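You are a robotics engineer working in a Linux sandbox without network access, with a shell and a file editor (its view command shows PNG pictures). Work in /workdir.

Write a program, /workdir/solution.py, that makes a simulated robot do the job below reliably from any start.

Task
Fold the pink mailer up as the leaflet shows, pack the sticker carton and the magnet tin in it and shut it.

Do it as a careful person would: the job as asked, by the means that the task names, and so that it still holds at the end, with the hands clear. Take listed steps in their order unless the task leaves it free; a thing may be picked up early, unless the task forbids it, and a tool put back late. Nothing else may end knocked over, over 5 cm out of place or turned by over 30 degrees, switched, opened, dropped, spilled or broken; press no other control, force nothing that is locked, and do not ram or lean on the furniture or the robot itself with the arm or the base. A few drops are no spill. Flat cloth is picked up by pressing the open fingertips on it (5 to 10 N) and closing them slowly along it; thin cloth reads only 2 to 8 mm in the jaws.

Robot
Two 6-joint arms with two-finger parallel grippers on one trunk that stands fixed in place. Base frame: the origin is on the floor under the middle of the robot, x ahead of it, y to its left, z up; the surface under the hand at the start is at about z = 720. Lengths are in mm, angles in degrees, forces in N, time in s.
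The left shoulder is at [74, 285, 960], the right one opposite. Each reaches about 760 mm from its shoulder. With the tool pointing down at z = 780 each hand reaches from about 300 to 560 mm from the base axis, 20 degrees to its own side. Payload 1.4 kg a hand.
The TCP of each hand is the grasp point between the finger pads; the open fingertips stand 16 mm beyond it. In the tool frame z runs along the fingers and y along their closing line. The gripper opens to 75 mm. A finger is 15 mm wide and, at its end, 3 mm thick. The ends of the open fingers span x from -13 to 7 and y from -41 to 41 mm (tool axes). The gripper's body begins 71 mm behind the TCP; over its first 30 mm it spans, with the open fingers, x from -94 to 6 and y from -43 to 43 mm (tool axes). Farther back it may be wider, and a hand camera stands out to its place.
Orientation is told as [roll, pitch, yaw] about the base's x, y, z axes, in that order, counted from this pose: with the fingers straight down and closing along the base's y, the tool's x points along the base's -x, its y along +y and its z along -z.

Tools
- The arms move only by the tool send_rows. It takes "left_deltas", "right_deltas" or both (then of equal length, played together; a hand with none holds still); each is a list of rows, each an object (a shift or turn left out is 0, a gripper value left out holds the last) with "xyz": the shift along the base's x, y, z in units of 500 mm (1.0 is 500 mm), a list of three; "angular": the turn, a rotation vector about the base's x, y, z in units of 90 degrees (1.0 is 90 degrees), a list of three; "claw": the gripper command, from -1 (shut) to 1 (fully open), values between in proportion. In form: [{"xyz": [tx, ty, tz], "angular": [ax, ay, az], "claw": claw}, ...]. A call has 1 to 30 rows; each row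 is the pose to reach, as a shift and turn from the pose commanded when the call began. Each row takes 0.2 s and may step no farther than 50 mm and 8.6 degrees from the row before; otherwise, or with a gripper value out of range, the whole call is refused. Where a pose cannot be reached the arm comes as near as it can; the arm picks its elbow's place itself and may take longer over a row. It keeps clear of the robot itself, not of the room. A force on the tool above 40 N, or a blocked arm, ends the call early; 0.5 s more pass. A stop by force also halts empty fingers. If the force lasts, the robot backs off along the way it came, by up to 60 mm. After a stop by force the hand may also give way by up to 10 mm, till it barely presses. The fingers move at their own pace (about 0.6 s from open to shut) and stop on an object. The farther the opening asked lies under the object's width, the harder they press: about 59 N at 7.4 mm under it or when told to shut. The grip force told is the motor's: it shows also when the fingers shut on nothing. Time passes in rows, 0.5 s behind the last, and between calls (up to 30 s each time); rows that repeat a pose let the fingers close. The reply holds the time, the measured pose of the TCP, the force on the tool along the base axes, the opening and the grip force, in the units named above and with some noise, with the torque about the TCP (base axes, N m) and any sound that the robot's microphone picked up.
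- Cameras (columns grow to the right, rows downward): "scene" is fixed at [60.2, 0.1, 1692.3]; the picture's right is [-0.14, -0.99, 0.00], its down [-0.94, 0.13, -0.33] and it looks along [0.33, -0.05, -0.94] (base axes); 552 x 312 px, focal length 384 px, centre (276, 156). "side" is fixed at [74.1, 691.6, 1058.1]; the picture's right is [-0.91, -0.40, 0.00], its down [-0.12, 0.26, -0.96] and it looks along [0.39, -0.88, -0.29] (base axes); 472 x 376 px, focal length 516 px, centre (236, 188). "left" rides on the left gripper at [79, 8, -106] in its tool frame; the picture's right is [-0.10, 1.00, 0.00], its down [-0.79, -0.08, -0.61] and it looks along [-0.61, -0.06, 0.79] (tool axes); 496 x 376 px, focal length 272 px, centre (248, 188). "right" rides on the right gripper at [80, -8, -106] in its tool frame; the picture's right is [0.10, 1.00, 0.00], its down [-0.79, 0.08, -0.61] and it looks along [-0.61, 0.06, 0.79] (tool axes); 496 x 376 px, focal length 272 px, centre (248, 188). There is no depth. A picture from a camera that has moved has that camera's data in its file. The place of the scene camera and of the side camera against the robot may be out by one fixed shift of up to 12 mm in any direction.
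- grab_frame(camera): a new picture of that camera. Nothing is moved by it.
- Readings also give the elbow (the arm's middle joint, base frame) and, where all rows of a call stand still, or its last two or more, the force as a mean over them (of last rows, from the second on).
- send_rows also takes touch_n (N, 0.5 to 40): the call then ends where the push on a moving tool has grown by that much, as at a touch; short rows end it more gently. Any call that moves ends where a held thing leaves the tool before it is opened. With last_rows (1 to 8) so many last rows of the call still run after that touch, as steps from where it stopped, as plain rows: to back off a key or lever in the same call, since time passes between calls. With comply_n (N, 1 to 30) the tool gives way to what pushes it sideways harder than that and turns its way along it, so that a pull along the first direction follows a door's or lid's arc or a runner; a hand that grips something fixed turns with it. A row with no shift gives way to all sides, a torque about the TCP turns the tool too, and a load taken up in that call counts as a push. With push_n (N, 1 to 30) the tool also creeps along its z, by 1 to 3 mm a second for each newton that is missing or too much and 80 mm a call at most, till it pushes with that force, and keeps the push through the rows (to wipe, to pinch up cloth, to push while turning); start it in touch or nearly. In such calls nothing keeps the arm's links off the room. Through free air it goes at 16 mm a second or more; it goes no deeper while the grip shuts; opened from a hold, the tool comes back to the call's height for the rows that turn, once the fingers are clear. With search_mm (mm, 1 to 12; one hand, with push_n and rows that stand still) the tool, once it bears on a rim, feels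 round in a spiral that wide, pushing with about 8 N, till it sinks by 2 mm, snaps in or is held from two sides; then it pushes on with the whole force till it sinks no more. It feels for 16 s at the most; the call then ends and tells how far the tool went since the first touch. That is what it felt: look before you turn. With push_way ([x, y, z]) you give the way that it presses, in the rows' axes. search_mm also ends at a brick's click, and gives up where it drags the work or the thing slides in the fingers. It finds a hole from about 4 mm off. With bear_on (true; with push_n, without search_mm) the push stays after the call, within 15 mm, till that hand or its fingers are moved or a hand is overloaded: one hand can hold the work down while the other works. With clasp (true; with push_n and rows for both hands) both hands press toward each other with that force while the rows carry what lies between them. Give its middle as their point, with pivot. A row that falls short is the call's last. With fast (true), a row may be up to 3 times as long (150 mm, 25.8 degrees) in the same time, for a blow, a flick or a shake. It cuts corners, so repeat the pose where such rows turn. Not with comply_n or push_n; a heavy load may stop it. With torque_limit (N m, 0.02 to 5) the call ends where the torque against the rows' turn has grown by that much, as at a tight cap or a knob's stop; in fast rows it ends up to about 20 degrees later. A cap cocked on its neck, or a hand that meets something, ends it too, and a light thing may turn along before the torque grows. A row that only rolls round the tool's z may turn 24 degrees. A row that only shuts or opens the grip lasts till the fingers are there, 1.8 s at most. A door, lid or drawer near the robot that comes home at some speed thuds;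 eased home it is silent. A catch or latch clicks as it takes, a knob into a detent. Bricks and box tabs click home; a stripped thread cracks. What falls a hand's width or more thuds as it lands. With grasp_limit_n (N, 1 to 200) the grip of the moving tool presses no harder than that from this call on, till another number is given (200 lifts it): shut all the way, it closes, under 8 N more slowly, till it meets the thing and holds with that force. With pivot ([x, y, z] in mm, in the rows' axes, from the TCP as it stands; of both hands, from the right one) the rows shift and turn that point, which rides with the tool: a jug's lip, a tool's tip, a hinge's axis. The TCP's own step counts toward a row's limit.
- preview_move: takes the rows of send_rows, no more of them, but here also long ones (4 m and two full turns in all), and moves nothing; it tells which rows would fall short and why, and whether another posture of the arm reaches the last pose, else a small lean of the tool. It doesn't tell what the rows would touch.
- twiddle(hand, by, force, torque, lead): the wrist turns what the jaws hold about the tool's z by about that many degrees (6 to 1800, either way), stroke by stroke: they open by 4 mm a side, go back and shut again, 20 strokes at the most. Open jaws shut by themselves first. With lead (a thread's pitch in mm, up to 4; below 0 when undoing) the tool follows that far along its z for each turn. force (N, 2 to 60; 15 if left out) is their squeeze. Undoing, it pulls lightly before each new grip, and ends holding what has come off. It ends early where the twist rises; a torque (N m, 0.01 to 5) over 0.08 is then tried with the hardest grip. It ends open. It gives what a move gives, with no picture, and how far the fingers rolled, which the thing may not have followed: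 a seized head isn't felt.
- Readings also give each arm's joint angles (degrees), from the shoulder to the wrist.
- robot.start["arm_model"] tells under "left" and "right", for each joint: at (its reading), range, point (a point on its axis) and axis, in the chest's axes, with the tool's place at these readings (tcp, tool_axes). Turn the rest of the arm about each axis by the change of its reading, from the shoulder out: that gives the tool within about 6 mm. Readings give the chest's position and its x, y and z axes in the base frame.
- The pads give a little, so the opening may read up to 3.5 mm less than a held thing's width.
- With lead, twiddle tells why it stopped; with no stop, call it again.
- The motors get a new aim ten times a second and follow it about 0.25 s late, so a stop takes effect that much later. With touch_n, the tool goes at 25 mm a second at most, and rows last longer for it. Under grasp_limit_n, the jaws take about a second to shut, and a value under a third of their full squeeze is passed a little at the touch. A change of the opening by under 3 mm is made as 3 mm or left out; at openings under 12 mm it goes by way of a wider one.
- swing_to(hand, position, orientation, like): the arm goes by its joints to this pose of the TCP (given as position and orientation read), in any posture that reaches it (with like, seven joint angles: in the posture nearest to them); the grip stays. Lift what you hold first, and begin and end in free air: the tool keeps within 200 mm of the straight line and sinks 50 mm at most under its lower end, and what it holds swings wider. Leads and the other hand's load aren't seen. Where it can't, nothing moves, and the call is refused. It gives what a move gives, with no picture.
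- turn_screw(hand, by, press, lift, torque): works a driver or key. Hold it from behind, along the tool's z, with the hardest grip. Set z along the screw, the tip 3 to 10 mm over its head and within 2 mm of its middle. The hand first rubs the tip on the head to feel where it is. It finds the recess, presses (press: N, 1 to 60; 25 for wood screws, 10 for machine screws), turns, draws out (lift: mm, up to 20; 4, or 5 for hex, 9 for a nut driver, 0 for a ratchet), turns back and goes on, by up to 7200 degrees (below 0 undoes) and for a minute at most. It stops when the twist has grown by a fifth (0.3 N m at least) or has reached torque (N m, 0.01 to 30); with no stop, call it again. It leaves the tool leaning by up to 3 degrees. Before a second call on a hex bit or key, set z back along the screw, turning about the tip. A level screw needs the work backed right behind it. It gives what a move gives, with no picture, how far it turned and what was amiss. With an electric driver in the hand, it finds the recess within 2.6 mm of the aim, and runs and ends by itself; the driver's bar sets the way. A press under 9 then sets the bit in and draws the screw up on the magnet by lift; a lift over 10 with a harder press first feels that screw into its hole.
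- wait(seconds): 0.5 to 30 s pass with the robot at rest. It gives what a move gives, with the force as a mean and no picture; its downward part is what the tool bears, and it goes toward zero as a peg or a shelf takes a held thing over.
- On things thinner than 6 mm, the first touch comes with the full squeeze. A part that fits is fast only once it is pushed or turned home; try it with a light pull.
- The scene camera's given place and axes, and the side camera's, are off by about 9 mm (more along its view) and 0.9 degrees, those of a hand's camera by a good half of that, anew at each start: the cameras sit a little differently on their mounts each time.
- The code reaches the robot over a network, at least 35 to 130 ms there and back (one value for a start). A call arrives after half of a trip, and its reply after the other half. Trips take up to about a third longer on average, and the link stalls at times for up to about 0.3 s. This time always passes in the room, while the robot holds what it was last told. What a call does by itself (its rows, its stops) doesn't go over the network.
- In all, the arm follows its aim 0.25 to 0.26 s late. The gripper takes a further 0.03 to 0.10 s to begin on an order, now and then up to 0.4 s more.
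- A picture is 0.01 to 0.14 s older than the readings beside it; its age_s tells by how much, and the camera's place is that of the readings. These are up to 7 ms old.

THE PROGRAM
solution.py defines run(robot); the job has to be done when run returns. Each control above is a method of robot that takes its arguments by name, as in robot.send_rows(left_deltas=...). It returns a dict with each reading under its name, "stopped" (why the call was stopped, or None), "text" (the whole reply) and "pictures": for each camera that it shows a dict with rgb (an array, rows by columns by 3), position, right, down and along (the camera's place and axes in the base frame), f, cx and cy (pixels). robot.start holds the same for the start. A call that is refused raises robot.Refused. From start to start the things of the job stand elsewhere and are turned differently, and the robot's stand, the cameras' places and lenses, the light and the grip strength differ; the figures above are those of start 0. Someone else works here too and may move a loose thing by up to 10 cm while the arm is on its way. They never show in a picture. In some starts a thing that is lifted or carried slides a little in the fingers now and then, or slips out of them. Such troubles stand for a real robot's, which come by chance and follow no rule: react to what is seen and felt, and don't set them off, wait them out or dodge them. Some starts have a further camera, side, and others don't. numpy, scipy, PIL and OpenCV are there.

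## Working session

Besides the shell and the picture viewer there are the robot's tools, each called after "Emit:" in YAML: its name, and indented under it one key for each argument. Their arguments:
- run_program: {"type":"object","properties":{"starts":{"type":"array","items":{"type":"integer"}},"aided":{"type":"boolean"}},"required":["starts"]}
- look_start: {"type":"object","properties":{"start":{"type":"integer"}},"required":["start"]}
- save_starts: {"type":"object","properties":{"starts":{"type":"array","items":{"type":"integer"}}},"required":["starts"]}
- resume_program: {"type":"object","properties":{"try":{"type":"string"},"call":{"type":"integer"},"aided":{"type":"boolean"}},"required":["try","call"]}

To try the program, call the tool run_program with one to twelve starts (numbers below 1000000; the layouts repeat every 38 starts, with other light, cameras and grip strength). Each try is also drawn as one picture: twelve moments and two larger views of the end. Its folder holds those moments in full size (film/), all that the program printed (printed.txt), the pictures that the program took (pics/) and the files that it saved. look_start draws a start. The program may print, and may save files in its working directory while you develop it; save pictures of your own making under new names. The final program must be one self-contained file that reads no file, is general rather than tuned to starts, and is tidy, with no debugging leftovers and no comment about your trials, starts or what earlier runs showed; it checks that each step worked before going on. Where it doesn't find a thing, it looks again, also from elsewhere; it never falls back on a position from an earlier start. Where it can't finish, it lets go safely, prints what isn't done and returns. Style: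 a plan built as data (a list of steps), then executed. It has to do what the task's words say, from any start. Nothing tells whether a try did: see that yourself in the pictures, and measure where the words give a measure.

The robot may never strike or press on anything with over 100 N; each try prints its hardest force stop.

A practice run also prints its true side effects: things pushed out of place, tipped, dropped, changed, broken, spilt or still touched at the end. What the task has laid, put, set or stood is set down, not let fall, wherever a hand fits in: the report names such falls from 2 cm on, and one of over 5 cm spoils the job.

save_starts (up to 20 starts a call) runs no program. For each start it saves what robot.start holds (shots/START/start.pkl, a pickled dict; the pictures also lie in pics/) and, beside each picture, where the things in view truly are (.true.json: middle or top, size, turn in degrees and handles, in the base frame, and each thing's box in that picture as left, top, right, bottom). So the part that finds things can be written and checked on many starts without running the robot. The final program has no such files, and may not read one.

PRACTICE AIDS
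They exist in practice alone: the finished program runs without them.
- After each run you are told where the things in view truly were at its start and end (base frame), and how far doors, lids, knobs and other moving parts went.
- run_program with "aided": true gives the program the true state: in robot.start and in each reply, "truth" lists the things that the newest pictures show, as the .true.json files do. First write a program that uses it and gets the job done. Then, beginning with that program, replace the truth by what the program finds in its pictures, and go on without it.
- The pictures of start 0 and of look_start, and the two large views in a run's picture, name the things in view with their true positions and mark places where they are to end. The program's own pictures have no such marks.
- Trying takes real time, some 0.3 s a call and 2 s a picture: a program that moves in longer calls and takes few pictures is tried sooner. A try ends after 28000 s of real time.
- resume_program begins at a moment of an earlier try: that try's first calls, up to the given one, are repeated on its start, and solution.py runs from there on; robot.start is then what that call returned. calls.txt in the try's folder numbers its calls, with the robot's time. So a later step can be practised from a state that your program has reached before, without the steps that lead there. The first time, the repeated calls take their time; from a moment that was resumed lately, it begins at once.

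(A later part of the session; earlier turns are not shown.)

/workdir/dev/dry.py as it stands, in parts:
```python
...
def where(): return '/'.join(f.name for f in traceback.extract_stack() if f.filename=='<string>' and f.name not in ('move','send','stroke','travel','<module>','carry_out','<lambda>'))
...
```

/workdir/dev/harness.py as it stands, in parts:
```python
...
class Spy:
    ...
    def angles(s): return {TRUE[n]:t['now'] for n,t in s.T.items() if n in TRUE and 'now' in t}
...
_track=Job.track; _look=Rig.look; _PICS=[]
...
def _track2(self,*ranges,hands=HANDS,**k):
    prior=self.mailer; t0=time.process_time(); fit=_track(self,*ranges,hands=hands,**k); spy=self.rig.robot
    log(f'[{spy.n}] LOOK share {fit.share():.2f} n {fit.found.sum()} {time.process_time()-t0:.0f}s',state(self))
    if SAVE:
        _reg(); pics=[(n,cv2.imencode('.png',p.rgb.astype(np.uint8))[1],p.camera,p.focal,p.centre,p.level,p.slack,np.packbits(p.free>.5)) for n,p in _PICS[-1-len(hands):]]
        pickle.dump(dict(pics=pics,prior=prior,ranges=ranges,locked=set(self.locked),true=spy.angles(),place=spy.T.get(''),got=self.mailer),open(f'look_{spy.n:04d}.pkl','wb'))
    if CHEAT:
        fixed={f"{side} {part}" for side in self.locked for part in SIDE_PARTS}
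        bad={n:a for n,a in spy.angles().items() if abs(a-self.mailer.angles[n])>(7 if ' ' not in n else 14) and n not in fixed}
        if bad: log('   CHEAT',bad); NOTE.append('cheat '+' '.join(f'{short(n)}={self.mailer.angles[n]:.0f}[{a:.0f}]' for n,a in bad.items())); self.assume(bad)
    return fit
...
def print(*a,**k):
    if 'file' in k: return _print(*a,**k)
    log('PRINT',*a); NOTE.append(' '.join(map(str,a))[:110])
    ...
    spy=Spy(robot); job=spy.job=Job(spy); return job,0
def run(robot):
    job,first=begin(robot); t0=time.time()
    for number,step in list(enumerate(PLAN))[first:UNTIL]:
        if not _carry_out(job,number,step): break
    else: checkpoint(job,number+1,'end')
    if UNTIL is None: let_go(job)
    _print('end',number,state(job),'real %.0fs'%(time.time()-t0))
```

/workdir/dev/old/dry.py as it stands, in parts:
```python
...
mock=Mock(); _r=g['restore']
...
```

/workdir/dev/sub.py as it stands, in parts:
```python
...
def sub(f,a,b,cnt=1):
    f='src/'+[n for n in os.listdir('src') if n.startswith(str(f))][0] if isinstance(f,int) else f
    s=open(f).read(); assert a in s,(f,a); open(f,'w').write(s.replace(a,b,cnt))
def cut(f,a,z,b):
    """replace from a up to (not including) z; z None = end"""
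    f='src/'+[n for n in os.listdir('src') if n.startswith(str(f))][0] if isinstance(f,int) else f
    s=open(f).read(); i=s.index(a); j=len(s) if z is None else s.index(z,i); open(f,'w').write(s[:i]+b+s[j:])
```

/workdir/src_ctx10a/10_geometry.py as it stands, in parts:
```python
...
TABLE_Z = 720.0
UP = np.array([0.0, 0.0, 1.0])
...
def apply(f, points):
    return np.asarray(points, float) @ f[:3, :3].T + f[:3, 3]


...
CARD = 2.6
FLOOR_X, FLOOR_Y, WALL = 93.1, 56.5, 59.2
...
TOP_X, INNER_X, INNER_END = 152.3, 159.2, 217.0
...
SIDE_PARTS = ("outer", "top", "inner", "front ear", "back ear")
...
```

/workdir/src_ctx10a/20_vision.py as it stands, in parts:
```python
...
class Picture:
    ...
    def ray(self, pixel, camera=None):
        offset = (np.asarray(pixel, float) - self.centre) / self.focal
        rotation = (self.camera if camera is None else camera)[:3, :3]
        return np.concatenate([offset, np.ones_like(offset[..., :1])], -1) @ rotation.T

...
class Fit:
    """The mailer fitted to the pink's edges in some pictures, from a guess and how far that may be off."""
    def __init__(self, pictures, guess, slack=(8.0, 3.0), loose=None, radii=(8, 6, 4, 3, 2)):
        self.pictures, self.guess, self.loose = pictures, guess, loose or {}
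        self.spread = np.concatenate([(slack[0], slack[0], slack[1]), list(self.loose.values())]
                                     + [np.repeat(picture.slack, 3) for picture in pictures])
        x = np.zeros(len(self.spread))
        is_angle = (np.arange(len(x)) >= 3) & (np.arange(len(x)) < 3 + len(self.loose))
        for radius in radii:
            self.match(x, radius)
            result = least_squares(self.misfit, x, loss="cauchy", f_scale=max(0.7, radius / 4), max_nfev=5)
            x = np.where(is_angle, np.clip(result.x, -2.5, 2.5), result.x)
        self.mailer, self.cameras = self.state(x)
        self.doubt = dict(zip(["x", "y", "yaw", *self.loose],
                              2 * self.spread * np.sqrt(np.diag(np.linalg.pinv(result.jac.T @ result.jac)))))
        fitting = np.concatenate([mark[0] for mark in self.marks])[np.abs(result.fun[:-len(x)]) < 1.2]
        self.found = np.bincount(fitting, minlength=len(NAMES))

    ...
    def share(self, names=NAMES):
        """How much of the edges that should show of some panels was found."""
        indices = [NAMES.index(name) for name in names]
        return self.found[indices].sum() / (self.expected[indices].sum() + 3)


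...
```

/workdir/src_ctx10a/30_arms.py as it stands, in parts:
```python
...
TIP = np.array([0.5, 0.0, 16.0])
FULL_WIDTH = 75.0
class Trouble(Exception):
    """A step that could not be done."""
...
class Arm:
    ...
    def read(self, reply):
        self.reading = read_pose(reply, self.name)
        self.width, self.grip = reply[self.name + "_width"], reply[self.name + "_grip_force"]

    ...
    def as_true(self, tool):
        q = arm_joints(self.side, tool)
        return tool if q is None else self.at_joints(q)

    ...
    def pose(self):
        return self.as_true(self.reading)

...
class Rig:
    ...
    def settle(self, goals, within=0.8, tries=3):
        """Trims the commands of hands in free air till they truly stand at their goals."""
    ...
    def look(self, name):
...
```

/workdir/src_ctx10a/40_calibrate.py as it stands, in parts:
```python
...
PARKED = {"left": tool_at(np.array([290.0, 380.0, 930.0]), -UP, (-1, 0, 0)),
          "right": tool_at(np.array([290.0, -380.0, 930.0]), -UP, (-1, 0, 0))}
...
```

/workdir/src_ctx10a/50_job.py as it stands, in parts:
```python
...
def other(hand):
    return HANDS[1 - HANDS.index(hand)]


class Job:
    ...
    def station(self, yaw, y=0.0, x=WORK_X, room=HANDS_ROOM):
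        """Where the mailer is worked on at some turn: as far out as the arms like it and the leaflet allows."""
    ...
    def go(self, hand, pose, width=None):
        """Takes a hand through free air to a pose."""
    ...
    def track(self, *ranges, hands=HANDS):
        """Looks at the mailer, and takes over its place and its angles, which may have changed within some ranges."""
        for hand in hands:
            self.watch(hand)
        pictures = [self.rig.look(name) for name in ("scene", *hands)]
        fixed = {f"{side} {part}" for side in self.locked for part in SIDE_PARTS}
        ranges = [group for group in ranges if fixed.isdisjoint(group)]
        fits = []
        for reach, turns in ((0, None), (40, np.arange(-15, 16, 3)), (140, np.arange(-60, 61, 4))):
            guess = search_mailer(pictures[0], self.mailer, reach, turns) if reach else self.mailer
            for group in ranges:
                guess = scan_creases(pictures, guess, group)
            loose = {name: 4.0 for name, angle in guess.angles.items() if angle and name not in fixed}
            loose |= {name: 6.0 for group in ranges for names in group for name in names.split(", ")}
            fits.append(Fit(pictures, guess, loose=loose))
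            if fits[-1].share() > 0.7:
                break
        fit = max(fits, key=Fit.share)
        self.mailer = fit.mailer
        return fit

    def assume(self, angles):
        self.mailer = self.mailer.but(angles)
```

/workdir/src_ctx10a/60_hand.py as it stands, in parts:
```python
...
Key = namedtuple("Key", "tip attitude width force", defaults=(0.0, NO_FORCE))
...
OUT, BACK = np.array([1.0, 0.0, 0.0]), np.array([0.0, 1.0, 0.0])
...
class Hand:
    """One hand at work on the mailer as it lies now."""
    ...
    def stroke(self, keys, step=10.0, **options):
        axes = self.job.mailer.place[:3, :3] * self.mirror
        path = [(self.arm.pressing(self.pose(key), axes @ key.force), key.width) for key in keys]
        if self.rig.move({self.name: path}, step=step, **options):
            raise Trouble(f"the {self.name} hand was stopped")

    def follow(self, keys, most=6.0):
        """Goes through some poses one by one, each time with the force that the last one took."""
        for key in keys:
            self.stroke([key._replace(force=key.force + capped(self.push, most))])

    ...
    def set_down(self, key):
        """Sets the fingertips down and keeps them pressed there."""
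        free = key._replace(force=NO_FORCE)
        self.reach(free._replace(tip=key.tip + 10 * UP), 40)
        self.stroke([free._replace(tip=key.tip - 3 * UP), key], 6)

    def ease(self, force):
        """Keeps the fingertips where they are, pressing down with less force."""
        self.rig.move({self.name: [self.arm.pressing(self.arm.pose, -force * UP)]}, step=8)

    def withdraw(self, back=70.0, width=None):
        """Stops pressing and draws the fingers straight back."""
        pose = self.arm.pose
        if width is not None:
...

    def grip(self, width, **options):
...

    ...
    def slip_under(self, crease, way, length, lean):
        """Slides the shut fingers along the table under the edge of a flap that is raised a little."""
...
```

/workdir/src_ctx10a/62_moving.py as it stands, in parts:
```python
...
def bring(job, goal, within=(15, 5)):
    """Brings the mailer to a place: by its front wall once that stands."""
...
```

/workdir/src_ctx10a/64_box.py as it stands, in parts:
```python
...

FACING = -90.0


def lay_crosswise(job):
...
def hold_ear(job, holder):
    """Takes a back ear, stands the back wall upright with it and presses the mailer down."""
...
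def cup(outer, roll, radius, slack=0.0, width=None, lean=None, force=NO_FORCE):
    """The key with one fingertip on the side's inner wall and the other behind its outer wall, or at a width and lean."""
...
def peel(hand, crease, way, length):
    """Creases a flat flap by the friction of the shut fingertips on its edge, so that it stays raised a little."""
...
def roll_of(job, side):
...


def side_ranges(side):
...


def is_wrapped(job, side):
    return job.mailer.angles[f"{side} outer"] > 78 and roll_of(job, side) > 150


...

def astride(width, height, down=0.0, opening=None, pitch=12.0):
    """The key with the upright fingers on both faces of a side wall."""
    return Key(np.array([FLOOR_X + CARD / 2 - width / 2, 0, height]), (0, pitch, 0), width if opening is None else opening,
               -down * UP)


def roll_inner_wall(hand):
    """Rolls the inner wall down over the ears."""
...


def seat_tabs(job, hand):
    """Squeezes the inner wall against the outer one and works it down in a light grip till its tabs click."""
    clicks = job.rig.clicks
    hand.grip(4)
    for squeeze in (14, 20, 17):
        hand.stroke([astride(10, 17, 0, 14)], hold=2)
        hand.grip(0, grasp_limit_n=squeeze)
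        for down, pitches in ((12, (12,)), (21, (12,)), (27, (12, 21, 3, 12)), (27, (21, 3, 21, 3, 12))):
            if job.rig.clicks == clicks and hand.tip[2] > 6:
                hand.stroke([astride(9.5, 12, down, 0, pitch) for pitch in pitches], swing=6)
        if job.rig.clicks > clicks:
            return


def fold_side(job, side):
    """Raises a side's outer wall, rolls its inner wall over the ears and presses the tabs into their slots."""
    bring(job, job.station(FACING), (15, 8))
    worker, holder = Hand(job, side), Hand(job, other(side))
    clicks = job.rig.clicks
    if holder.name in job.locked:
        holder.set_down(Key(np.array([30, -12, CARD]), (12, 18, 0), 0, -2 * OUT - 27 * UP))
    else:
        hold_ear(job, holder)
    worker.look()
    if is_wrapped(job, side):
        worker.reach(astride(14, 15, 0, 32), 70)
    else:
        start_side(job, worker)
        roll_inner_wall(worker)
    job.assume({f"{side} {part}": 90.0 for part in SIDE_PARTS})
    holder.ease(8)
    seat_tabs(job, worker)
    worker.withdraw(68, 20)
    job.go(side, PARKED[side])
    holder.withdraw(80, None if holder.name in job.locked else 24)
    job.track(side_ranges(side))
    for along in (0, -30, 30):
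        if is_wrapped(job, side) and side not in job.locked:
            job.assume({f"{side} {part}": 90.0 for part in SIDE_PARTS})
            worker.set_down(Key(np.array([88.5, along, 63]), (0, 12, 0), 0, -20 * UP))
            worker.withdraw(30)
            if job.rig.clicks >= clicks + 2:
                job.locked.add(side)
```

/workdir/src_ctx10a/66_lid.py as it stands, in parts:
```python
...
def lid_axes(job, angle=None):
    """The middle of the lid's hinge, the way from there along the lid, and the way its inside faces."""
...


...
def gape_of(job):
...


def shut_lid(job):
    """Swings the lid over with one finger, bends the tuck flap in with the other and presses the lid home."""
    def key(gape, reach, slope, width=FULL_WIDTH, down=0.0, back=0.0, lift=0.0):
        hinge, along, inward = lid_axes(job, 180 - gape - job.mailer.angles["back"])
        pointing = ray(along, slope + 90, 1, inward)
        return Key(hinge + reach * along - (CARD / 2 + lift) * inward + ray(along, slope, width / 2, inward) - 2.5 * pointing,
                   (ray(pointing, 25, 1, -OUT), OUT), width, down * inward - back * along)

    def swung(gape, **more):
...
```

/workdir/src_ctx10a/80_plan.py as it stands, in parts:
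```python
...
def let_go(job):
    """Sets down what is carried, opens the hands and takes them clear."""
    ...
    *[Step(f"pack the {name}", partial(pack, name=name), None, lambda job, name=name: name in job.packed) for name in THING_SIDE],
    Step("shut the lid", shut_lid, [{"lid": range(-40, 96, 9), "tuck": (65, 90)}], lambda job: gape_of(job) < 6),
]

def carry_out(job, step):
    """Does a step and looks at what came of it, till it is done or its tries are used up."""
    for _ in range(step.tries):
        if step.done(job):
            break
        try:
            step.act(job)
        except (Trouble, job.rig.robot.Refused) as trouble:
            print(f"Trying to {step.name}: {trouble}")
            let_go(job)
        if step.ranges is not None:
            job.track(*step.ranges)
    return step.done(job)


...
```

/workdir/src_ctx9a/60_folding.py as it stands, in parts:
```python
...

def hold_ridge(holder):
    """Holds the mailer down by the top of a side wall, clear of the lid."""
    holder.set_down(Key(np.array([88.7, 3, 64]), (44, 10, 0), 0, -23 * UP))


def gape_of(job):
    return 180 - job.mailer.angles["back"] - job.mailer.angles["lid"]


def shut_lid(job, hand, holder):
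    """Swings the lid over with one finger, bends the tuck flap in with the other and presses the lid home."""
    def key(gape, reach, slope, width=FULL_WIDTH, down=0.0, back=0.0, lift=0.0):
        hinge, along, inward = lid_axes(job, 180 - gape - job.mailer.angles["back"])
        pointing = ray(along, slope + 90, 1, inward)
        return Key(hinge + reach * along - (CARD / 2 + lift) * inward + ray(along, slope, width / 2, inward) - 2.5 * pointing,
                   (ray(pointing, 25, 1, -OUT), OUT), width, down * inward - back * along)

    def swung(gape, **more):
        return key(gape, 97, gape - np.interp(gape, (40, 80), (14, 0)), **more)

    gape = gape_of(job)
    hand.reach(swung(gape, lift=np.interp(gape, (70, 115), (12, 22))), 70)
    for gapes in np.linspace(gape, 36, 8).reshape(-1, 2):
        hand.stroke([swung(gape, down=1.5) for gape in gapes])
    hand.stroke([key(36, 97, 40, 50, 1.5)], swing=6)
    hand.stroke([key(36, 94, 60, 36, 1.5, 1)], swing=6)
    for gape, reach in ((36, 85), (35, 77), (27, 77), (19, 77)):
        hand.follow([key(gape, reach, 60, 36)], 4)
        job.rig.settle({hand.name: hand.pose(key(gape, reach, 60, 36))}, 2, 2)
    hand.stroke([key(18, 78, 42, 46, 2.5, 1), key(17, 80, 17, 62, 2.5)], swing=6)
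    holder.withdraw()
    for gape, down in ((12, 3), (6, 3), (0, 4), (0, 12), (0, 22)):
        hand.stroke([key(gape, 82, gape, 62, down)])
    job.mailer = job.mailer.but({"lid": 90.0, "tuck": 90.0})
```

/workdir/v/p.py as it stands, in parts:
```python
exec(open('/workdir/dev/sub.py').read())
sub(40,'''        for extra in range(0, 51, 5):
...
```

```bash
cd /workdir; cat dev/sub.py; cat dev/build.sh; cat dev/dry.py | head -80; grep -n "doubt" src/*
```

```text
import os; os.chdir('/workdir')
def sub(f,a,b,cnt=1):
    f='src/'+[n for n in os.listdir('src') if n.startswith(str(f))][0] if isinstance(f,int) else f
    s=open(f).read(); assert a in s,(f,a); open(f,'w').write(s.replace(a,b,cnt))
def cut(f,a,z,b):
    """replace from a up to (not including) z; z None = end"""
    f='src/'+[n for n in os.listdir('src') if n.startswith(str(f))][0] if isinstance(f,int) else f
    s=open(f).read(); i=s.index(a); j=len(s) if z is None else s.index(z,i); open(f,'w').write(s[:i]+b+s[j:])
#!/bin/bash
# build.sh : final build ; build.sh dev 'python lines' [file]: dev build
cd /workdir
if [ -n "$1" ]; then (cat src/*.py dev/harness.py; echo "$2"; [ -n "$3" ] && cat $3) > solution.py; else cat src/*.py > solution.py; fi
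python3 -c "import ast;ast.parse(open('solution.py').read())"
"""kinematic dry run of the whole plan on given starts: crashes, reach, row limits, clearances"""
exec(open('/workdir/dev/off.py').read())
import json,traceback,collections
g=m.__dict__; R=Rotation
class Refused(Exception): pass
def where(): return '/'.join(f.name for f in traceback.extract_stack() if f.filename=='<string>' and f.name not in ('move','send','stroke','travel','<module>','carry_out','<lambda>'))
class Mock:
    Refused=Refused
    def __init__(s,n): s.start=pickle.load(open(f'/workdir/shots/{n}/start.pkl','rb')); s.t=0; s.n=0; s.warn={}
    def note(s,kind,v):
        k=(kind,where()); s.warn[k]=min(v,s.warn.get(k,99))
    def reply(s,text=''):
        r={'time_s':s.t,'stopped':None,'text':text}
        for h in HANDS:
            T=s.P[h]; r[h+'_position']=T[:3,3]; r[h+'_orientation']=R.from_matrix(T[:3,:3]@TOOL_DOWN.T).as_euler('xyz',degrees=True)
            r[h+'_width']=s.W[h]; r[h+'_ft_force']=[0,0,0]; r[h+'_torque']=[0,0,0]; r[h+'_grip_force']=0; r[h+'_joint angles']=[0]*7
        return r
    def send_rows(s,**k):
        s.n+=1; job=s.job; w=where()
        for h in HANDS:
            T0=last=s.C[h]; a=job.arms[h]
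            for i,row in enumerate(k.get(h+'_deltas',[])):
                T=frame(R.from_rotvec(np.array(row['angular'])*90,degrees=True).as_matrix()@T0[:3,:3],T0[:3,3]+500*np.array(row['xyz']))
                d,an=apart(last,T)
                if d>50 or an>8.6: raise Refused(f'step {d:.0f} {an:.1f}')
                last=T; s.W[h]=(row['claw']+1)*37.5
                if i%2==0 or i==len(k[h+'_deltas'])-1:
                    p=a.as_true(T); B=a.balls(p,s.W[h])
                    if beam_gap(B)<0: s.note('beam',beam_gap(B))
                    if a.margin(p)<0: s.note('joint',a.margin(p))
                    if job.leaflet is not None:
                        v=gap(B,balls_at(apply(job.leaflet,LEAFLET_GRID),17))
                        if v<10: s.note('leaflet',v)
                    if 'carry' not in w:
                        for n,pl in s.things.items():
                            v=gap(B,balls_at(apply(pl,THING_GRID),10))
                            if v<5 and n not in job.packed: s.note(n,v)
                    if w.endswith('go') or w.endswith('carry/move'):
                        v=gap(B,balls_at(card_points(job.mailer),3)) if job.mailer else 99
                        if v<-1: s.note('card',v)
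            s.P[h]=last; s.C[h]=last
            dz=TABLE_Z-apply(a.as_true(last),TIP)[2]
            if dz>0: s.P[h]=shifted(last,(0,0,dz))
            if h+'_deltas' in k and 'carry' in w:
                name=[f.f_locals['name'] for f,_ in traceback.walk_stack(None) if f.f_code.co_name=='carry'][0]
                if s.W[h]<1: s.W[h]=THING_WIDTH[name]; s.things[name]=frame(a.as_true(last)[:3,:3]@TOOL_DOWN,apply(a.as_true(last),TIP)*(1,1,0)+(0,0,720))
        v=gap(*[a.balls(a.as_true(s.P[h]),s.W[h]) for h,a in job.arms.items()])
        if v<3: s.note('hands',v)
        s.t+=.2*len(k.get('left_deltas') or k.get('right_deltas'))+.5
        return s.reply('heard: click, click' if 'seat_tabs' in w else '')
    def grab_frame(s,camera): s.n+=1; return {'pictures':{camera:s.start['pictures'][camera]}}
    def swing_to(s,**k): return s.reply()
    def wait(s,seconds): return s.reply()
def track(self,*a,hands=HANDS,**k):
    for h in hands: self.watch(h)
Job.track=track; find_leaflet0=find_leaflet
for n in map(int,sys.argv[1:]):
    mock=Mock(n); job=mock.job=Job(mock); mock.P={h:a.command.copy() for h,a in job.arms.items()}; mock.C=dict(mock.P); mock.W={h:a.width for h,a in job.arms.items()}
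    T={t['name']:t for t in json.load(open(f'/workdir/shots/{n}/pics/000_scene.true.json'))['things']}
    mock.things={k:on_table(*T[N]['centre'][:2],T[N]['yaw']) for k,N in (('carton','sticker carton'),('tin','magnet tin'))}
    g['spot_thing']=lambda p,name,mid,reach,level=720:(on_table(*mock.things[name][:2,3],yaw_of(mock.things[name])),1.0)
    M=Mailer(on_table(*T['pink mailer']['centre'][:2],T['pink mailer']['yaw']))
    def cal(rig,guess):
        for name,arm in rig.arms.items():
            V=viewpoints(arm,apply(guess.place,BLANK_MIDDLE))
            if len(V)<4: print('  few views',name,len(V))
            for pose in V+[PARKED[name]]: rig.travel(name,[pose],75)
        return M
    p0=Picture(mock.start['pictures']['scene']); [hide_balls(p0,a.balls()) for a in job.arms.values()]; LF=find_leaflet0(p0,M); g['find_leaflet']=lambda *a:LF
    g['calibrate']=cal; g['find_blank']=lambda p:M
    try:
        for step in PLAN:
            if not carry_out(job,step): print('  FAILED',step.name); break
        let_go(job)
    except Exception: print(traceback.format_exc()[-700:])
    print(n,'t=%.0f calls %d'%(mock.t,mock.n),'x',job.station(0)[0,3].round(),job.station(-90)[0,3].round(),'; '.join(f'{k[0]} {k[1]} {v:.0f}' for k,v in mock.warn.items()))
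src/20_vision.py:207:        self.doubt = dict(zip(["x", "y", "yaw", *self.loose],
```

```bash
cd /workdir; cat > /tmp/e1.py <<'EOF'
exec(open('/workdir/dev/sub.py').read())
cut(20,'        self.doubt = dict(','        fitting = ','')
# --- sides
cut(64,'def is_wrapped(','def astride(','''def stands(job, side):
    """Whether a side's outer wall stays upright, as it does only once the inner wall holds it."""
    return job.mailer.angles[f"{side} outer"] > 78


def crease_side(job, hand):
    """Sees to it that a side's outer wall is creased, by lifting the strip along an arc on which the fingertips need not slide."""
    for _ in range(5):
        outer, roll = job.mailer.angles[f"{hand.name} outer"], roll_of(job, hand.name)
        if outer > 18:
            return
        if 2 * outer + roll < 5:
            peel(hand, STRIP_CREASE, OUT, STRIP_END)
            job.assume({f"{hand.name} top": 7.0, f"{hand.name} inner": 7.0})
            hand.look({f"{hand.name} top, {hand.name} inner": (0, 4, 8, 16)})
            continue
        roll = max(30, roll + 10)
        hand.slip_under(STRIP_CREASE, OUT, STRIP_END, 50)
        hand.stroke([cup(angle, roll, 40, 0, 0, 50, -OUT) for angle in (8, 25)])
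        hand.follow([cup(angle, roll, 40, 0, 0, 50) for angle in (45, 66)])
        hand.stroke([cup(angle, 30, 44, 0, 0, 50) for angle in (45, 25, 5)], 15)
        job.assume({f"{hand.name} outer": 30.0})
        hand.withdraw(45)
        hand.look(side_ranges(hand.name))
    raise Trouble(f"the {hand.name} side stays flat")


def raise_side(job, hand):
    """Raises a side's creased outer wall with its inner wall between the open fingers."""
    def behind(outer, clear=0.0, force=0.0):
        tip = FLOOR_X * OUT + ray(OUT, outer, np.interp(outer, (45, 87), (40, 27))) + ray(OUT, outer - 90, CARD / 2 + clear)
        return Key(tip + CARD / 2 * UP - ray(OUT, -55, FULL_WIDTH / 2), (55, 12, 0), FULL_WIDTH, ray(OUT, outer + 90, force))

    outer = job.mailer.angles[f"{hand.name} outer"]
    if roll_of(job, hand.name) > 65:
        hand.reach(behind(outer, 5), 60)
        return hand.follow([behind(angle, 0, 0.5) for angle in np.linspace(outer, 87, 5)[1:]])
    hand.reach(cup(0, 20, 44, 0, 0, 50), 45)
    hand.stroke([cup(8, 30, 34, 0, 0, 50), cup(25, 30, 32, 0, 0, 50, -OUT)])
    hand.follow([cup(50, 35, 29, 0, 0, 52), cup(68, 40, 26, 0, 30, 55), cup(80, 45, 26, 0, 55, 55), cup(86, 60, 29, 0, 68, 55),
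                 cup(87, 75, 33, 6)])


''')
sub(64,'FACING = -90.0\n','FACING = -90.0\nSTRIP_CREASE, STRIP_END = (TOP_X + INNER_X) / 2 * OUT, 61.0\n')
sub(64,'''    hand.grip(4)
    for squeeze''','''    hand.grip(4)
    if not 2.5 * CARD < hand.arm.width < 5 * CARD:
        raise Trouble(f"the {hand.name} side's two walls are not between the fingers")
    for squeeze''')
cut(64,'    clicks = job.rig.clicks\n    if holder.name in job.locked',None,'''    if holder.name in job.locked:
        holder.set_down(Key(np.array([30, -12, CARD]), (12, 18, 0), 0, -2 * OUT - 27 * UP))
    else:
        hold_ear(job, holder)
    worker.look()
    if stands(job, side):
        worker.reach(astride(14, 15, 0, 32), 70)
    else:
        job.rig.clicks = 0
        crease_side(job, worker)
        raise_side(job, worker)
        roll_inner_wall(worker)
    holder.ease(8)
    seat_tabs(job, worker)
    folded = {f"{side} {part}": 90.0 for part in SIDE_PARTS}
    job.assume(folded)
    worker.withdraw(68, 20)
    job.go(side, PARKED[side])
    holder.withdraw(80, None if holder.name in job.locked else 24)
    job.track(side_ranges(side))
    for along in (0, -30, 30):
        if stands(job, side) and side not in job.locked:
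            job.assume(folded)
            worker.set_down(Key(np.array([86.5, along, 63]), (0, 12, 90), 0, -22 * UP))
            worker.withdraw(30)
            if job.rig.clicks >= 2:
                job.locked.add(side)
''')
# --- shut
cut(66,'def shut_lid(',None,'''def hold_ridge(holder):
    """Presses one finger on a side wall's top, with the other against its outer face so that it cannot slip inside."""
    key = Key(np.array([88, 3, 57]), (54, 10, 0), 12)
    holder.reach(key._replace(tip=key.tip + ray(OUT, 36, 18)), 40)
    holder.stroke([key._replace(tip=key.tip - ray(OUT, 36, 2)), key._replace(force=-23 * UP)], 6)


def on_lid(job, gape, reach, slope, width=FULL_WIDTH, down=0.0, back=0.0, lift=0.0):
    """The key with one fingertip on the lid, so far from its hinge, and the other at a slope beyond its front edge."""
    hinge, along, inward = lid_axes(job, 180 - gape - job.mailer.angles["back"])
    pointing = ray(along, slope + 90, 1, inward)
    return Key(hinge + reach * along - (CARD / 2 + lift) * inward + ray(along, slope, width / 2, inward) - 2.5 * pointing,
               (ray(pointing, 25, 1, -OUT), OUT), width, down * inward - back * along)


def tuck_in(job, hand, holder):
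    """Swings the lid over with one finger and bends the tuck flap in behind the front wall with the other."""
    def swung(gape, **more):
        return key(gape, 97, gape - np.interp(gape, (40, 80), (14, 0)), **more)

    key = partial(on_lid, job)
    hold_ridge(holder)
    if holder.tip[2] < 44:
        raise Trouble(f"the {holder.name} hand has slipped off the side wall")
    hand.look()
    gape = gape_of(job)
    hand.reach(swung(gape, lift=np.interp(gape, (70, 115), (12, 22))), 70)
    for gapes in np.linspace(gape, 36, 8).reshape(-1, 2):
        hand.stroke([swung(gape, down=1.5) for gape in gapes])
    hand.stroke([key(36, 97, 40, 50, 1.5)], swing=6)
    hand.stroke([key(36, 94, 60, 36, 1.5, 1)], swing=6)
    for gape, reach in ((36, 85), (35, 77), (27, 77), (19, 77)):
        hand.follow([key(gape, reach, 60, 36)], 4)
        job.rig.settle({hand.name: hand.pose(key(gape, reach, 60, 36))}, 2, 2)
    hand.stroke([key(18, 78, 42, 46, 2.5, 1), key(17, 80, 17, 62, 2.5)], swing=6)
    holder.withdraw()


def shut_lid(job):
    """Tucks the flap in, unless it is in already, and presses the lid home."""
    hand, holder = Hand(job, "right"), Hand(job, "left")
    if gape_of(job) > 85:
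        bring(job, job.station(FACING - 26, -10), (15, 4))
    if gape_of(job) > 24:
        tuck_in(job, hand, holder)
    else:
        hand.reach(on_lid(job, 24, 82, 17, 62, lift=8), 50)
    for gape, down in ((12, 3), (6, 3), (0, 4), (0, 12), (0, 22)):
        hand.stroke([on_lid(job, gape, 82, gape, 62, down)])
    job.assume({"lid": 90.0, "tuck": 90.0})
    hand.withdraw(90)
''')
sub(80,'gape_of(job) < 6','gape_of(job) < 13')
cut(80,'def carry_out(','def run(','''def attempt(job, step, action):
    """Tells whether an action went through. Where it did not, the hands let go."""
    try:
        action(job)
    except (Trouble, job.rig.robot.Refused) as trouble:
        print(f"Trying to {step.name}: {trouble}")
        let_go(job)
        return False
    return True


def carry_out(job, step):
    """Does a step and looks at what came of it, till it is done or its tries are used up."""
    seen = True
    for _ in range(step.tries):
        if seen and step.done(job):
            break
        if seen:
            attempt(job, step, step.act)
        seen = step.ranges is None or attempt(job, step, lambda job: job.track(*step.ranges))
    return seen and step.done(job)


''')
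sub(50,'''(140, np.arange(-60, 61, 4))):''','''(140, np.arange(-60, 61, 4)), (280, np.arange(-180, 180, 5))):''')
sub(50,'''            if fits[-1].share() > 0.7:
                break
        fit = max(fits, key=Fit.share)
''','''            fit = max(fits, key=Fit.share)
            if fit.share() > (0.7 if reach < 100 else 0.5):
                break
        if fit.share() < 0.36:
            raise Trouble("the mailer is not to be made out")
''')
sub('dev/harness.py',"prior=self.mailer; t0=time.process_time(); fit=_track(self,*ranges,hands=hands,**k); spy=self.rig.robot","prior=self.mailer; t0=time.process_time(); fit=_track(self,*ranges,hands=hands,**k); spy=self.rig.robot")
sub('dev/dry.py',"            if h+'_deltas' in k and 'carry' in w:","            if h+'_deltas' in k and w.endswith('seat_tabs/grip'): s.W[h]=9\n            if h+'_deltas' in k and 'carry' in w:")
sub('dev/dry.py',"'carry_out','<lambda>')","'carry_out','<lambda>','attempt')")
EOF
python3 /tmp/e1.py; grep -n "self.mailer = fit.mailer" -B12 src/50_job.py | head -30; python3 dev/dry.py 0 1 12 19 36
```

```text
135-        for reach, turns in ((0, None), (40, np.arange(-15, 16, 3)), (140, np.arange(-60, 61, 4)), (280, np.arange(-180, 180, 5))):
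136-            guess = search_mailer(pictures[0], self.mailer, reach, turns) if reach else self.mailer
137-            for group in ranges:
138-                guess = scan_creases(pictures, guess, group)
139-            loose = {name: 4.0 for name, angle in guess.angles.items() if angle and name not in fixed}
140-            loose |= {name: 6.0 for group in ranges for names in group for name in names.split(", ")}
141-            fits.append(Fit(pictures, guess, loose=loose))
142-            fit = max(fits, key=Fit.share)
143-            if fit.share() > (0.7 if reach < 100 else 0.5):
144-                break
145-        if fit.share() < 0.36:
146-            raise Trouble("the mailer is not to be made out")
147:        self.mailer = fit.mailer
Trying to shut the lid: the left hand has slipped off the side wall
Trying to shut the lid: the left hand has slipped off the side wall
Trying to shut the lid: the left hand has slipped off the side wall
Trying to shut the lid: the left hand has slipped off the side wall
  FAILED shut the lid
0 t=809 calls 474 x 408.0 408.0 card watch/go -4
Trying to shut the lid: the left hand has slipped off the side wall
Trying to shut the lid: the left hand has slipped off the side wall
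Trying to shut the lid: the left hand has slipped off the side wall
Trying to shut the lid: the left hand has slipped off the side wall
  FAILED shut the lid
1 t=824 calls 488 x 403.0 403.0 beam fold_ears/withdraw -0; card watch/go -4
Trying to shut the lid: the left hand has slipped off the side wall
Trying to shut the lid: the left hand has slipped off the side wall
Trying to shut the lid: the left hand has slipped off the side wall
Trying to shut the lid: the left hand has slipped off the side wall
  FAILED shut the lid
12 t=816 calls 480 x 408.0 408.0 card watch/go -4
Trying to shut the lid: the left hand has slipped off the side wall
Trying to shut the lid: the left hand has slipped off the side wall
Trying to shut the lid: the left hand has slipped off the side wall
Trying to shut the lid: the left hand has slipped off the side wall
  FAILED shut the lid
19 t=829 calls 494 x 408.0 408.0 card watch/go -4
Trying to shut the lid: the left hand has slipped off the side wall
Trying to shut the lid: the left hand has slipped off the side wall
Trying to shut the lid: the left hand has slipped off the side wall
Trying to shut the lid: the left hand has slipped off the side wall
  FAILED shut the lid
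36 t=809 calls 480 x 408.0 408.0 card watch/go -4
```

```bash
cd /workdir; python3 - <<'EOF'
exec(open('/workdir/dev/sub.py').read())
sub('dev/dry.py',"            dz=TABLE_Z-apply(a.as_true(last),TIP)[2]","            dz=TABLE_Z+55*('hold_ridge' in w)-apply(a.as_true(last),TIP)[2]")
sub('dev/dry.py',"if f.filename=='<string>' and f.name not in (","if f.filename=='<string>' and f.name not in ('look',")
EOF
sed -i 's/f"{k\[0\]} {k\[1\]}/f"{k[0]} {k[1]}/' dev/dry.py; python3 dev/dry.py 0 1; grep -n "def where" dev/dry.py
```

```text
0 t=761 calls 451 x 408.0 408.0 card watch/go -4
1 t=777 calls 465 x 403.0 403.0 beam fold_ears/withdraw -0; card watch/go -4
6:def where(): return '/'.join(f.name for f in traceback.extract_stack() if f.filename=='<string>' and f.name not in ('look','move','send','stroke','travel','<module>','carry_out','<lambda>','attempt'))
```

```bash
cd /workdir; python3 - <<'EOF'
exec(open('/workdir/dev/sub.py').read())
sub('dev/dry.py',"k=(kind,where()); s.warn","k=(kind,s.step[-12:]+':'+where()); s.warn")
sub('dev/dry.py',"            if not carry_out(job,step)","            mock.step=step.name\n            if not carry_out(job,step)")
EOF
python3 dev/dry.py 0
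```

```text
0 t=761 calls 451 x 408.0 408.0 card e right side:watch/go -4; card he left side:watch/go -4
```

```bash
cd /workdir; sed -i 's/            worker.withdraw(30)/            worker.withdraw(45)/' src/64_box.py; (python3 dev/dry.py $(seq 0 18) > /tmp/d1.txt 2>&1 &  python3 dev/dry.py $(seq 19 37) > /tmp/d2.txt 2>&1; wait); cat /tmp/d1.txt /tmp/d2.txt | grep -v "^[0-9]* t=[0-9]* calls [0-9]* x [0-9.]* [0-9.]* *$" | cut -c1-200; dev/build.sh dev 'CHEAT=False'
```

```text
1 t=777 calls 465 x 403.0 403.0 beam ight ears in:fold_ears/withdraw -0
```

Emit:
run_program:
  starts: [28,19,20,6,27,0,8,36,12,31,18,11]
  aided: true

```text
start 28: the program ran to its end; ended at 1090 s after 766 calls; force stops 0; side effects: none; picture: runs/068_start28/film.png
truly, at the start (base frame, mm): pink mailer middle [469.0, -82.0, 721.0], turned 17.0 degrees; sticker carton middle [552.0, 241.0, 728.0], turned 44.0 degrees; pink mailer inside top [468.0, -78.0, 723.0], turned 17.0 degrees; magnet tin middle [490.0, -306.0, 728.0], turned 112.0 degrees; pink mailer tuck flap middle [397.0, 158.0, 721.0], turned to 0.0 degrees (shut 90.0, open 0.0); pink mailer left front ear middle [384.0, -196.0, 721.0], turned to -0.0 degrees (shut 90.0, open 0.0); pink mailer left inner wall middle [289.0, -136.0, 721.0], turned to -0.0 degrees (shut 90.0, open 0.0)
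truly, at the end (base frame, mm): pink mailer middle [412.0, -10.0, 721.0], turned -116.0 degrees; sticker carton middle [428.0, 3.0, 731.0], turned -26.0 degrees; pink mailer inside top [415.0, -12.0, 723.0], turned -116.0 degrees; magnet tin middle [399.0, -44.0, 731.0], turned 177.0 degrees; pink mailer right wall top middle [373.0, -92.0, 780.0], turned to 90.7 degrees (shut 90.0, open 0.0); pink mailer right outer wall middle [371.0, -95.0, 751.0], turned to 89.5 degrees (shut 90.0, open 0.0); pink mailer right back ear middle [401.0, -105.0, 749.0], turned to 89.5 degrees (shut 90.0, open 0.0); pink mailer right inner wall middle [374.0, -88.0, 751.0], turned to 88.6 degrees (shut 90.0, open 0.0); pink mailer right lid wing middle [377.0, -83.0, 757.0], turned to 93.9 degrees (shut 90.0, open 0.0); pink mailer right front ear middle [344.0, -78.0, 750.0], turned to 89.5 degrees (shut 90.0, open 0.0); pink mailer left front ear middle [423.0, 85.0, 750.0], turned to 89.5 degrees (shut 90.0, open 0.0); pink mailer left wall top middle [451.0, 71.0, 780.0], turned to 91.4 degrees (shut 90.0, open 0.0); pink mailer left outer wall middle [453.0, 74.0, 751.0], turned to 89.5 degrees (shut 90.0, open 0.0); pink mailer left inner wall middle [450.0, 67.0, 751.0], turned to 87.9 degrees (shut 90.0, open 0.0); pink mailer left lid wing middle [448.0, 62.0, 757.0], turned to 92.9 degrees (shut 90.0, open 0.0); pink mailer front wall middle [361.0, 14.0, 751.0], turned to 89.5 degrees (shut 90.0, open 0.0)
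truly, parts that move: pink mailer tuck flap turns from 90 (shut) to 0 (open) degrees: 0 at the start, 0 to 127.9 on the way, 88 at the end; pink mailer left front ear turns from 90 (shut) to 0 (open) degrees: -0 at the start, -78.9 to 170.4 on the way, 89.5 at the end; pink mailer left inner wall turns from 90 (shut) to 0 (open) degrees: -0 at the start, -0 to 109.2 on the way, 87.9 at the end; pink mailer lid turns from 90 (shut) to 0 (open) degrees: -0 at the start, -72.5 to 91.5 on the way, 91.5 at the end; pink mailer left lid wing turns from 90 (shut) to 0 (open) degrees: 0 at the start, -1.1 to 166.4 on the way, 92.9 at the end; pink mailer right lid wing turns from 90 (shut) to 0 (open) degrees: 0 at the start, -0.1 to 167 on the way, 93.9 at the end; pink mailer left wall top turns from 90 (shut) to 0 (open) degrees: -0 at the start, -0 to 98.9 on the way, 91.4 at the end; pink mailer left outer wall turns from 90 (shut) to 0 (open) degrees: -0 at the start, -0 to 90.4 on the way, 89.5 at the end
5@217 fold the right ears in: ok x2 
12@580 pack the carton: ok x3 Trying to pack the carton: the carton is not firmly in the fingers; Trying to pack the carton: the carton is not firmly in the fingers
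end 14 (411,-9,-115) err(-1,1,1) front=89 back=91 lid=84[92] tuck=85 lo=90 lt=90 li=90 lfe=90 lbe=90 lw=95 ro=90 rt=90 ri=90 rfe=90 rbe=90 rw=93 real 1579s

start 19: the program ran to its end; ended at 1084 s after 725 calls; force stops 0; side effects: none; picture: runs/068_start19/film.png
truly, at the start (base frame, mm): pink mailer middle [436.0, -38.0, 721.0], turned -84.0 degrees; sticker carton middle [576.0, 327.0, 728.0], turned -65.0 degrees; pink mailer inside top [440.0, -37.0, 723.0], turned -84.0 degrees; magnet tin middle [585.0, -243.0, 728.0], turned -157.0 degrees; pink mailer left front ear middle [339.0, 67.0, 721.0], turned to -0.0 degrees (shut 90.0, open 0.0); pink mailer left inner wall middle [415.0, 149.0, 721.0], turned to 0.0 degrees (shut 90.0, open 0.0); pink mailer left wall top middle [418.0, 117.0, 721.0], turned to 0.0 degrees (shut 90.0, open 0.0); pink mailer left outer wall middle [422.0, 85.0, 721.0], turned to -0.0 degrees (shut 90.0, open 0.0); pink mailer front wall middle [351.0, -47.0, 721.0], turned to -0.0 degrees (shut 90.0, open 0.0); pink mailer left back ear middle [507.0, 86.0, 721.0], turned to 0.0 degrees (shut 90.0, open 0.0); pink mailer back wall middle [521.0, -28.0, 721.0], turned to -0.0 degrees (shut 90.0, open 0.0); pink mailer left lid wing middle [594.0, 85.0, 721.0], turned to 0.0 degrees (shut 90.0, open 0.0); pink mailer right front ear middle [365.0, -161.0, 721.0], turned to 0.0 degrees (shut 90.0, open 0.0); pink mailer right outer wall middle [450.0, -160.0, 721.0], turned to -0.0 degrees (shut 90.0, open 0.0); pink mailer right inner wall middle [457.0, -225.0, 721.0], turned to 0.0 degrees (shut 90.0, open 0.0); pink mailer lid middle [605.0, -19.0, 721.0], turned to 0.0 degrees (shut 90.0,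 open 0.0)
truly, at the end (base frame, mm): pink mailer middle [405.0, -12.0, 721.0], turned -116.0 degrees; sticker carton middle [426.0, 2.0, 731.0], turned -26.0 degrees; pink mailer inside top [408.0, -14.0, 723.0], turned -116.0 degrees; magnet tin middle [392.0, -43.0, 731.0], turned -92.0 degrees; pink mailer right wall top middle [365.0, -93.0, 780.0], turned to 93.5 degrees (shut 90.0, open 0.0); pink mailer right outer wall middle [364.0, -96.0, 751.0], turned to 89.5 degrees (shut 90.0, open 0.0); pink mailer right back ear middle [393.0, -107.0, 749.0], turned to 89.5 degrees (shut 90.0, open 0.0); pink mailer right inner wall middle [367.0, -90.0, 751.0], turned to 85.8 degrees (shut 90.0, open 0.0); pink mailer right lid wing middle [370.0, -86.0, 756.0], turned to 91.2 degrees (shut 90.0, open 0.0); pink mailer right front ear middle [337.0, -80.0, 750.0], turned to 89.5 degrees (shut 90.0, open 0.0); pink mailer left front ear middle [415.0, 83.0, 750.0], turned to 89.5 degrees (shut 90.0, open 0.0); pink mailer left wall top middle [444.0, 69.0, 780.0], turned to 92.9 degrees (shut 90.0, open 0.0); pink mailer left outer wall middle [445.0, 72.0, 751.0], turned to 89.5 degrees (shut 90.0, open 0.0); pink mailer left inner wall middle [442.0, 66.0, 751.0], turned to 86.4 degrees (shut 90.0, open 0.0); pink mailer left lid wing middle [440.0, 61.0, 757.0], turned to 92.5 degrees (shut 90.0, open 0.0); pink mailer left back ear middle [471.0, 56.0, 749.0], turned to 89.5 degrees (shut 90.0, open 0.0)
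truly, parts that move: pink mailer left front ear turns from 90 (shut) to 0 (open) degrees: -0 at the start, -78.9 to 171.7 on the way, 89.5 at the end; pink mailer left inner wall turns from 90 (shut) to 0 (open) degrees: 0 at the start, -0.1 to 109.7 on the way, 86.4 at the end; pink mailer left wall top turns from 90 (shut) to 0 (open) degrees: 0 at the start, 0 to 98.8 on the way, 92.9 at the end; pink mailer left outer wall turns from 90 (shut) to 0 (open) degrees: -0 at the start, -0.3 to 90.4 on the way, 89.5 at the end; pink mailer front wall turns from 90 (shut) to 0 (open) degrees: -0 at the start, -0 to 161.4 on the way, 89.2 at the end; pink mailer left back ear turns from 90 (shut) to 0 (open) degrees: 0 at the start, -77.3 to 155.9 on the way, 89.5 at the end; pink mailer back wall turns from 90 (shut) to 0 (open) degrees: -0 at the start, -0 to 160.9 on the way, 91.2 at the end; pink mailer left lid wing turns from 90 (shut) to 0 (open) degrees: 0 at the start, -0.4 to 172 on the way, 92.5 at the end
end 14 (405,-9,-115) err(0,3,1) front=90 back=91 lid=83[91] tuck=90 lo=90 lt=90 li=90 lfe=90 lbe=90 lw=93 ro=90 rt=90 ri=90[86] rfe=90 rbe=90 rw=91 real 1612s

start 20: the program ran to its end; ended at 1136 s after 828 calls; force stops 1, the hardest at 40 N; side effects: none; picture: runs/068_start20/film.png
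truly, at the start (base frame, mm): pink mailer middle [278.0, -112.0, 721.0], turned -94.0 degrees; sticker carton middle [436.0, 207.0, 728.0], turned -170.0 degrees; pink mailer inside top [282.0, -112.0, 723.0], turned -94.0 degrees; magnet tin middle [373.0, -422.0, 728.0], turned 6.0 degrees; pink mailer right back ear middle [353.0, -232.0, 721.0], turned to 0.0 degrees (shut 90.0, open 0.0); pink mailer right wall top middle [266.0, -267.0, 721.0], turned to 0.0 degrees (shut 90.0, open 0.0); pink mailer right outer wall middle [268.0, -234.0, 721.0], turned to -0.0 degrees (shut 90.0, open 0.0); pink mailer right inner wall middle [263.0, -299.0, 721.0], turned to 0.0 degrees (shut 90.0, open 0.0); pink mailer right lid wing middle [441.0, -228.0, 721.0], turned to 0.0 degrees (shut 90.0, open 0.0); pink mailer left wall top middle [290.0, 44.0, 721.0], turned to 0.0 degrees (shut 90.0, open 0.0); pink mailer back wall middle [364.0, -118.0, 721.0], turned to -0.0 degrees (shut 90.0, open 0.0); pink mailer left outer wall middle [287.0, 11.0, 721.0], turned to -0.0 degrees (shut 90.0, open 0.0); pink mailer left inner wall middle [292.0, 76.0, 721.0], turned to 0.0 degrees (shut 90.0, open 0.0); pink mailer right front ear middle [185.0, -220.0, 721.0], turned to -0.0 degrees (shut 90.0, open 0.0); pink mailer left front ear middle [202.0, 9.0, 721.0], turned to -0.0 degrees (shut 90.0, open 0.0); pink mailer lid middle [448.0, -124.0, 721.0], turned to -0.0 degrees (shut 90.0, open 0.0)
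truly, at the end (base frame, mm): pink mailer middle [411.0, -7.0, 721.0], turned -115.0 degrees; sticker carton middle [433.0, 5.0, 731.0], turned 155.0 degrees; pink mailer inside top [414.0, -9.0, 723.0], turned -115.0 degrees; magnet tin middle [398.0, -44.0, 731.0], turned 73.0 degrees; pink mailer right wall top middle [372.0, -89.0, 781.0], turned to 89.0 degrees (shut 90.0, open 0.0); pink mailer right outer wall middle [371.0, -92.0, 751.0], turned to 89.5 degrees (shut 90.0, open 0.0); pink mailer right back ear middle [400.0, -102.0, 749.0], turned to 89.5 degrees (shut 90.0, open 0.0); pink mailer right inner wall middle [374.0, -85.0, 752.0], turned to 90.3 degrees (shut 90.0, open 0.0); pink mailer right lid wing middle [377.0, -80.0, 757.0], turned to 92.4 degrees (shut 90.0, open 0.0); pink mailer right front ear middle [344.0, -75.0, 750.0], turned to 89.5 degrees (shut 90.0, open 0.0); pink mailer left front ear middle [420.0, 88.0, 750.0], turned to 89.5 degrees (shut 90.0, open 0.0); pink mailer left wall top middle [449.0, 75.0, 780.0], turned to 93.9 degrees (shut 90.0, open 0.0); pink mailer left outer wall middle [451.0, 78.0, 751.0], turned to 89.6 degrees (shut 90.0, open 0.0); pink mailer left inner wall middle [448.0, 71.0, 751.0], turned to 85.4 degrees (shut 90.0, open 0.0); pink mailer left lid wing middle [446.0, 66.0, 757.0], turned to 92.1 degrees (shut 90.0, open 0.0); pink mailer front wall middle [359.0, 17.0, 751.0], turned to 89.2 degrees (shut 90.0, open 0.0)
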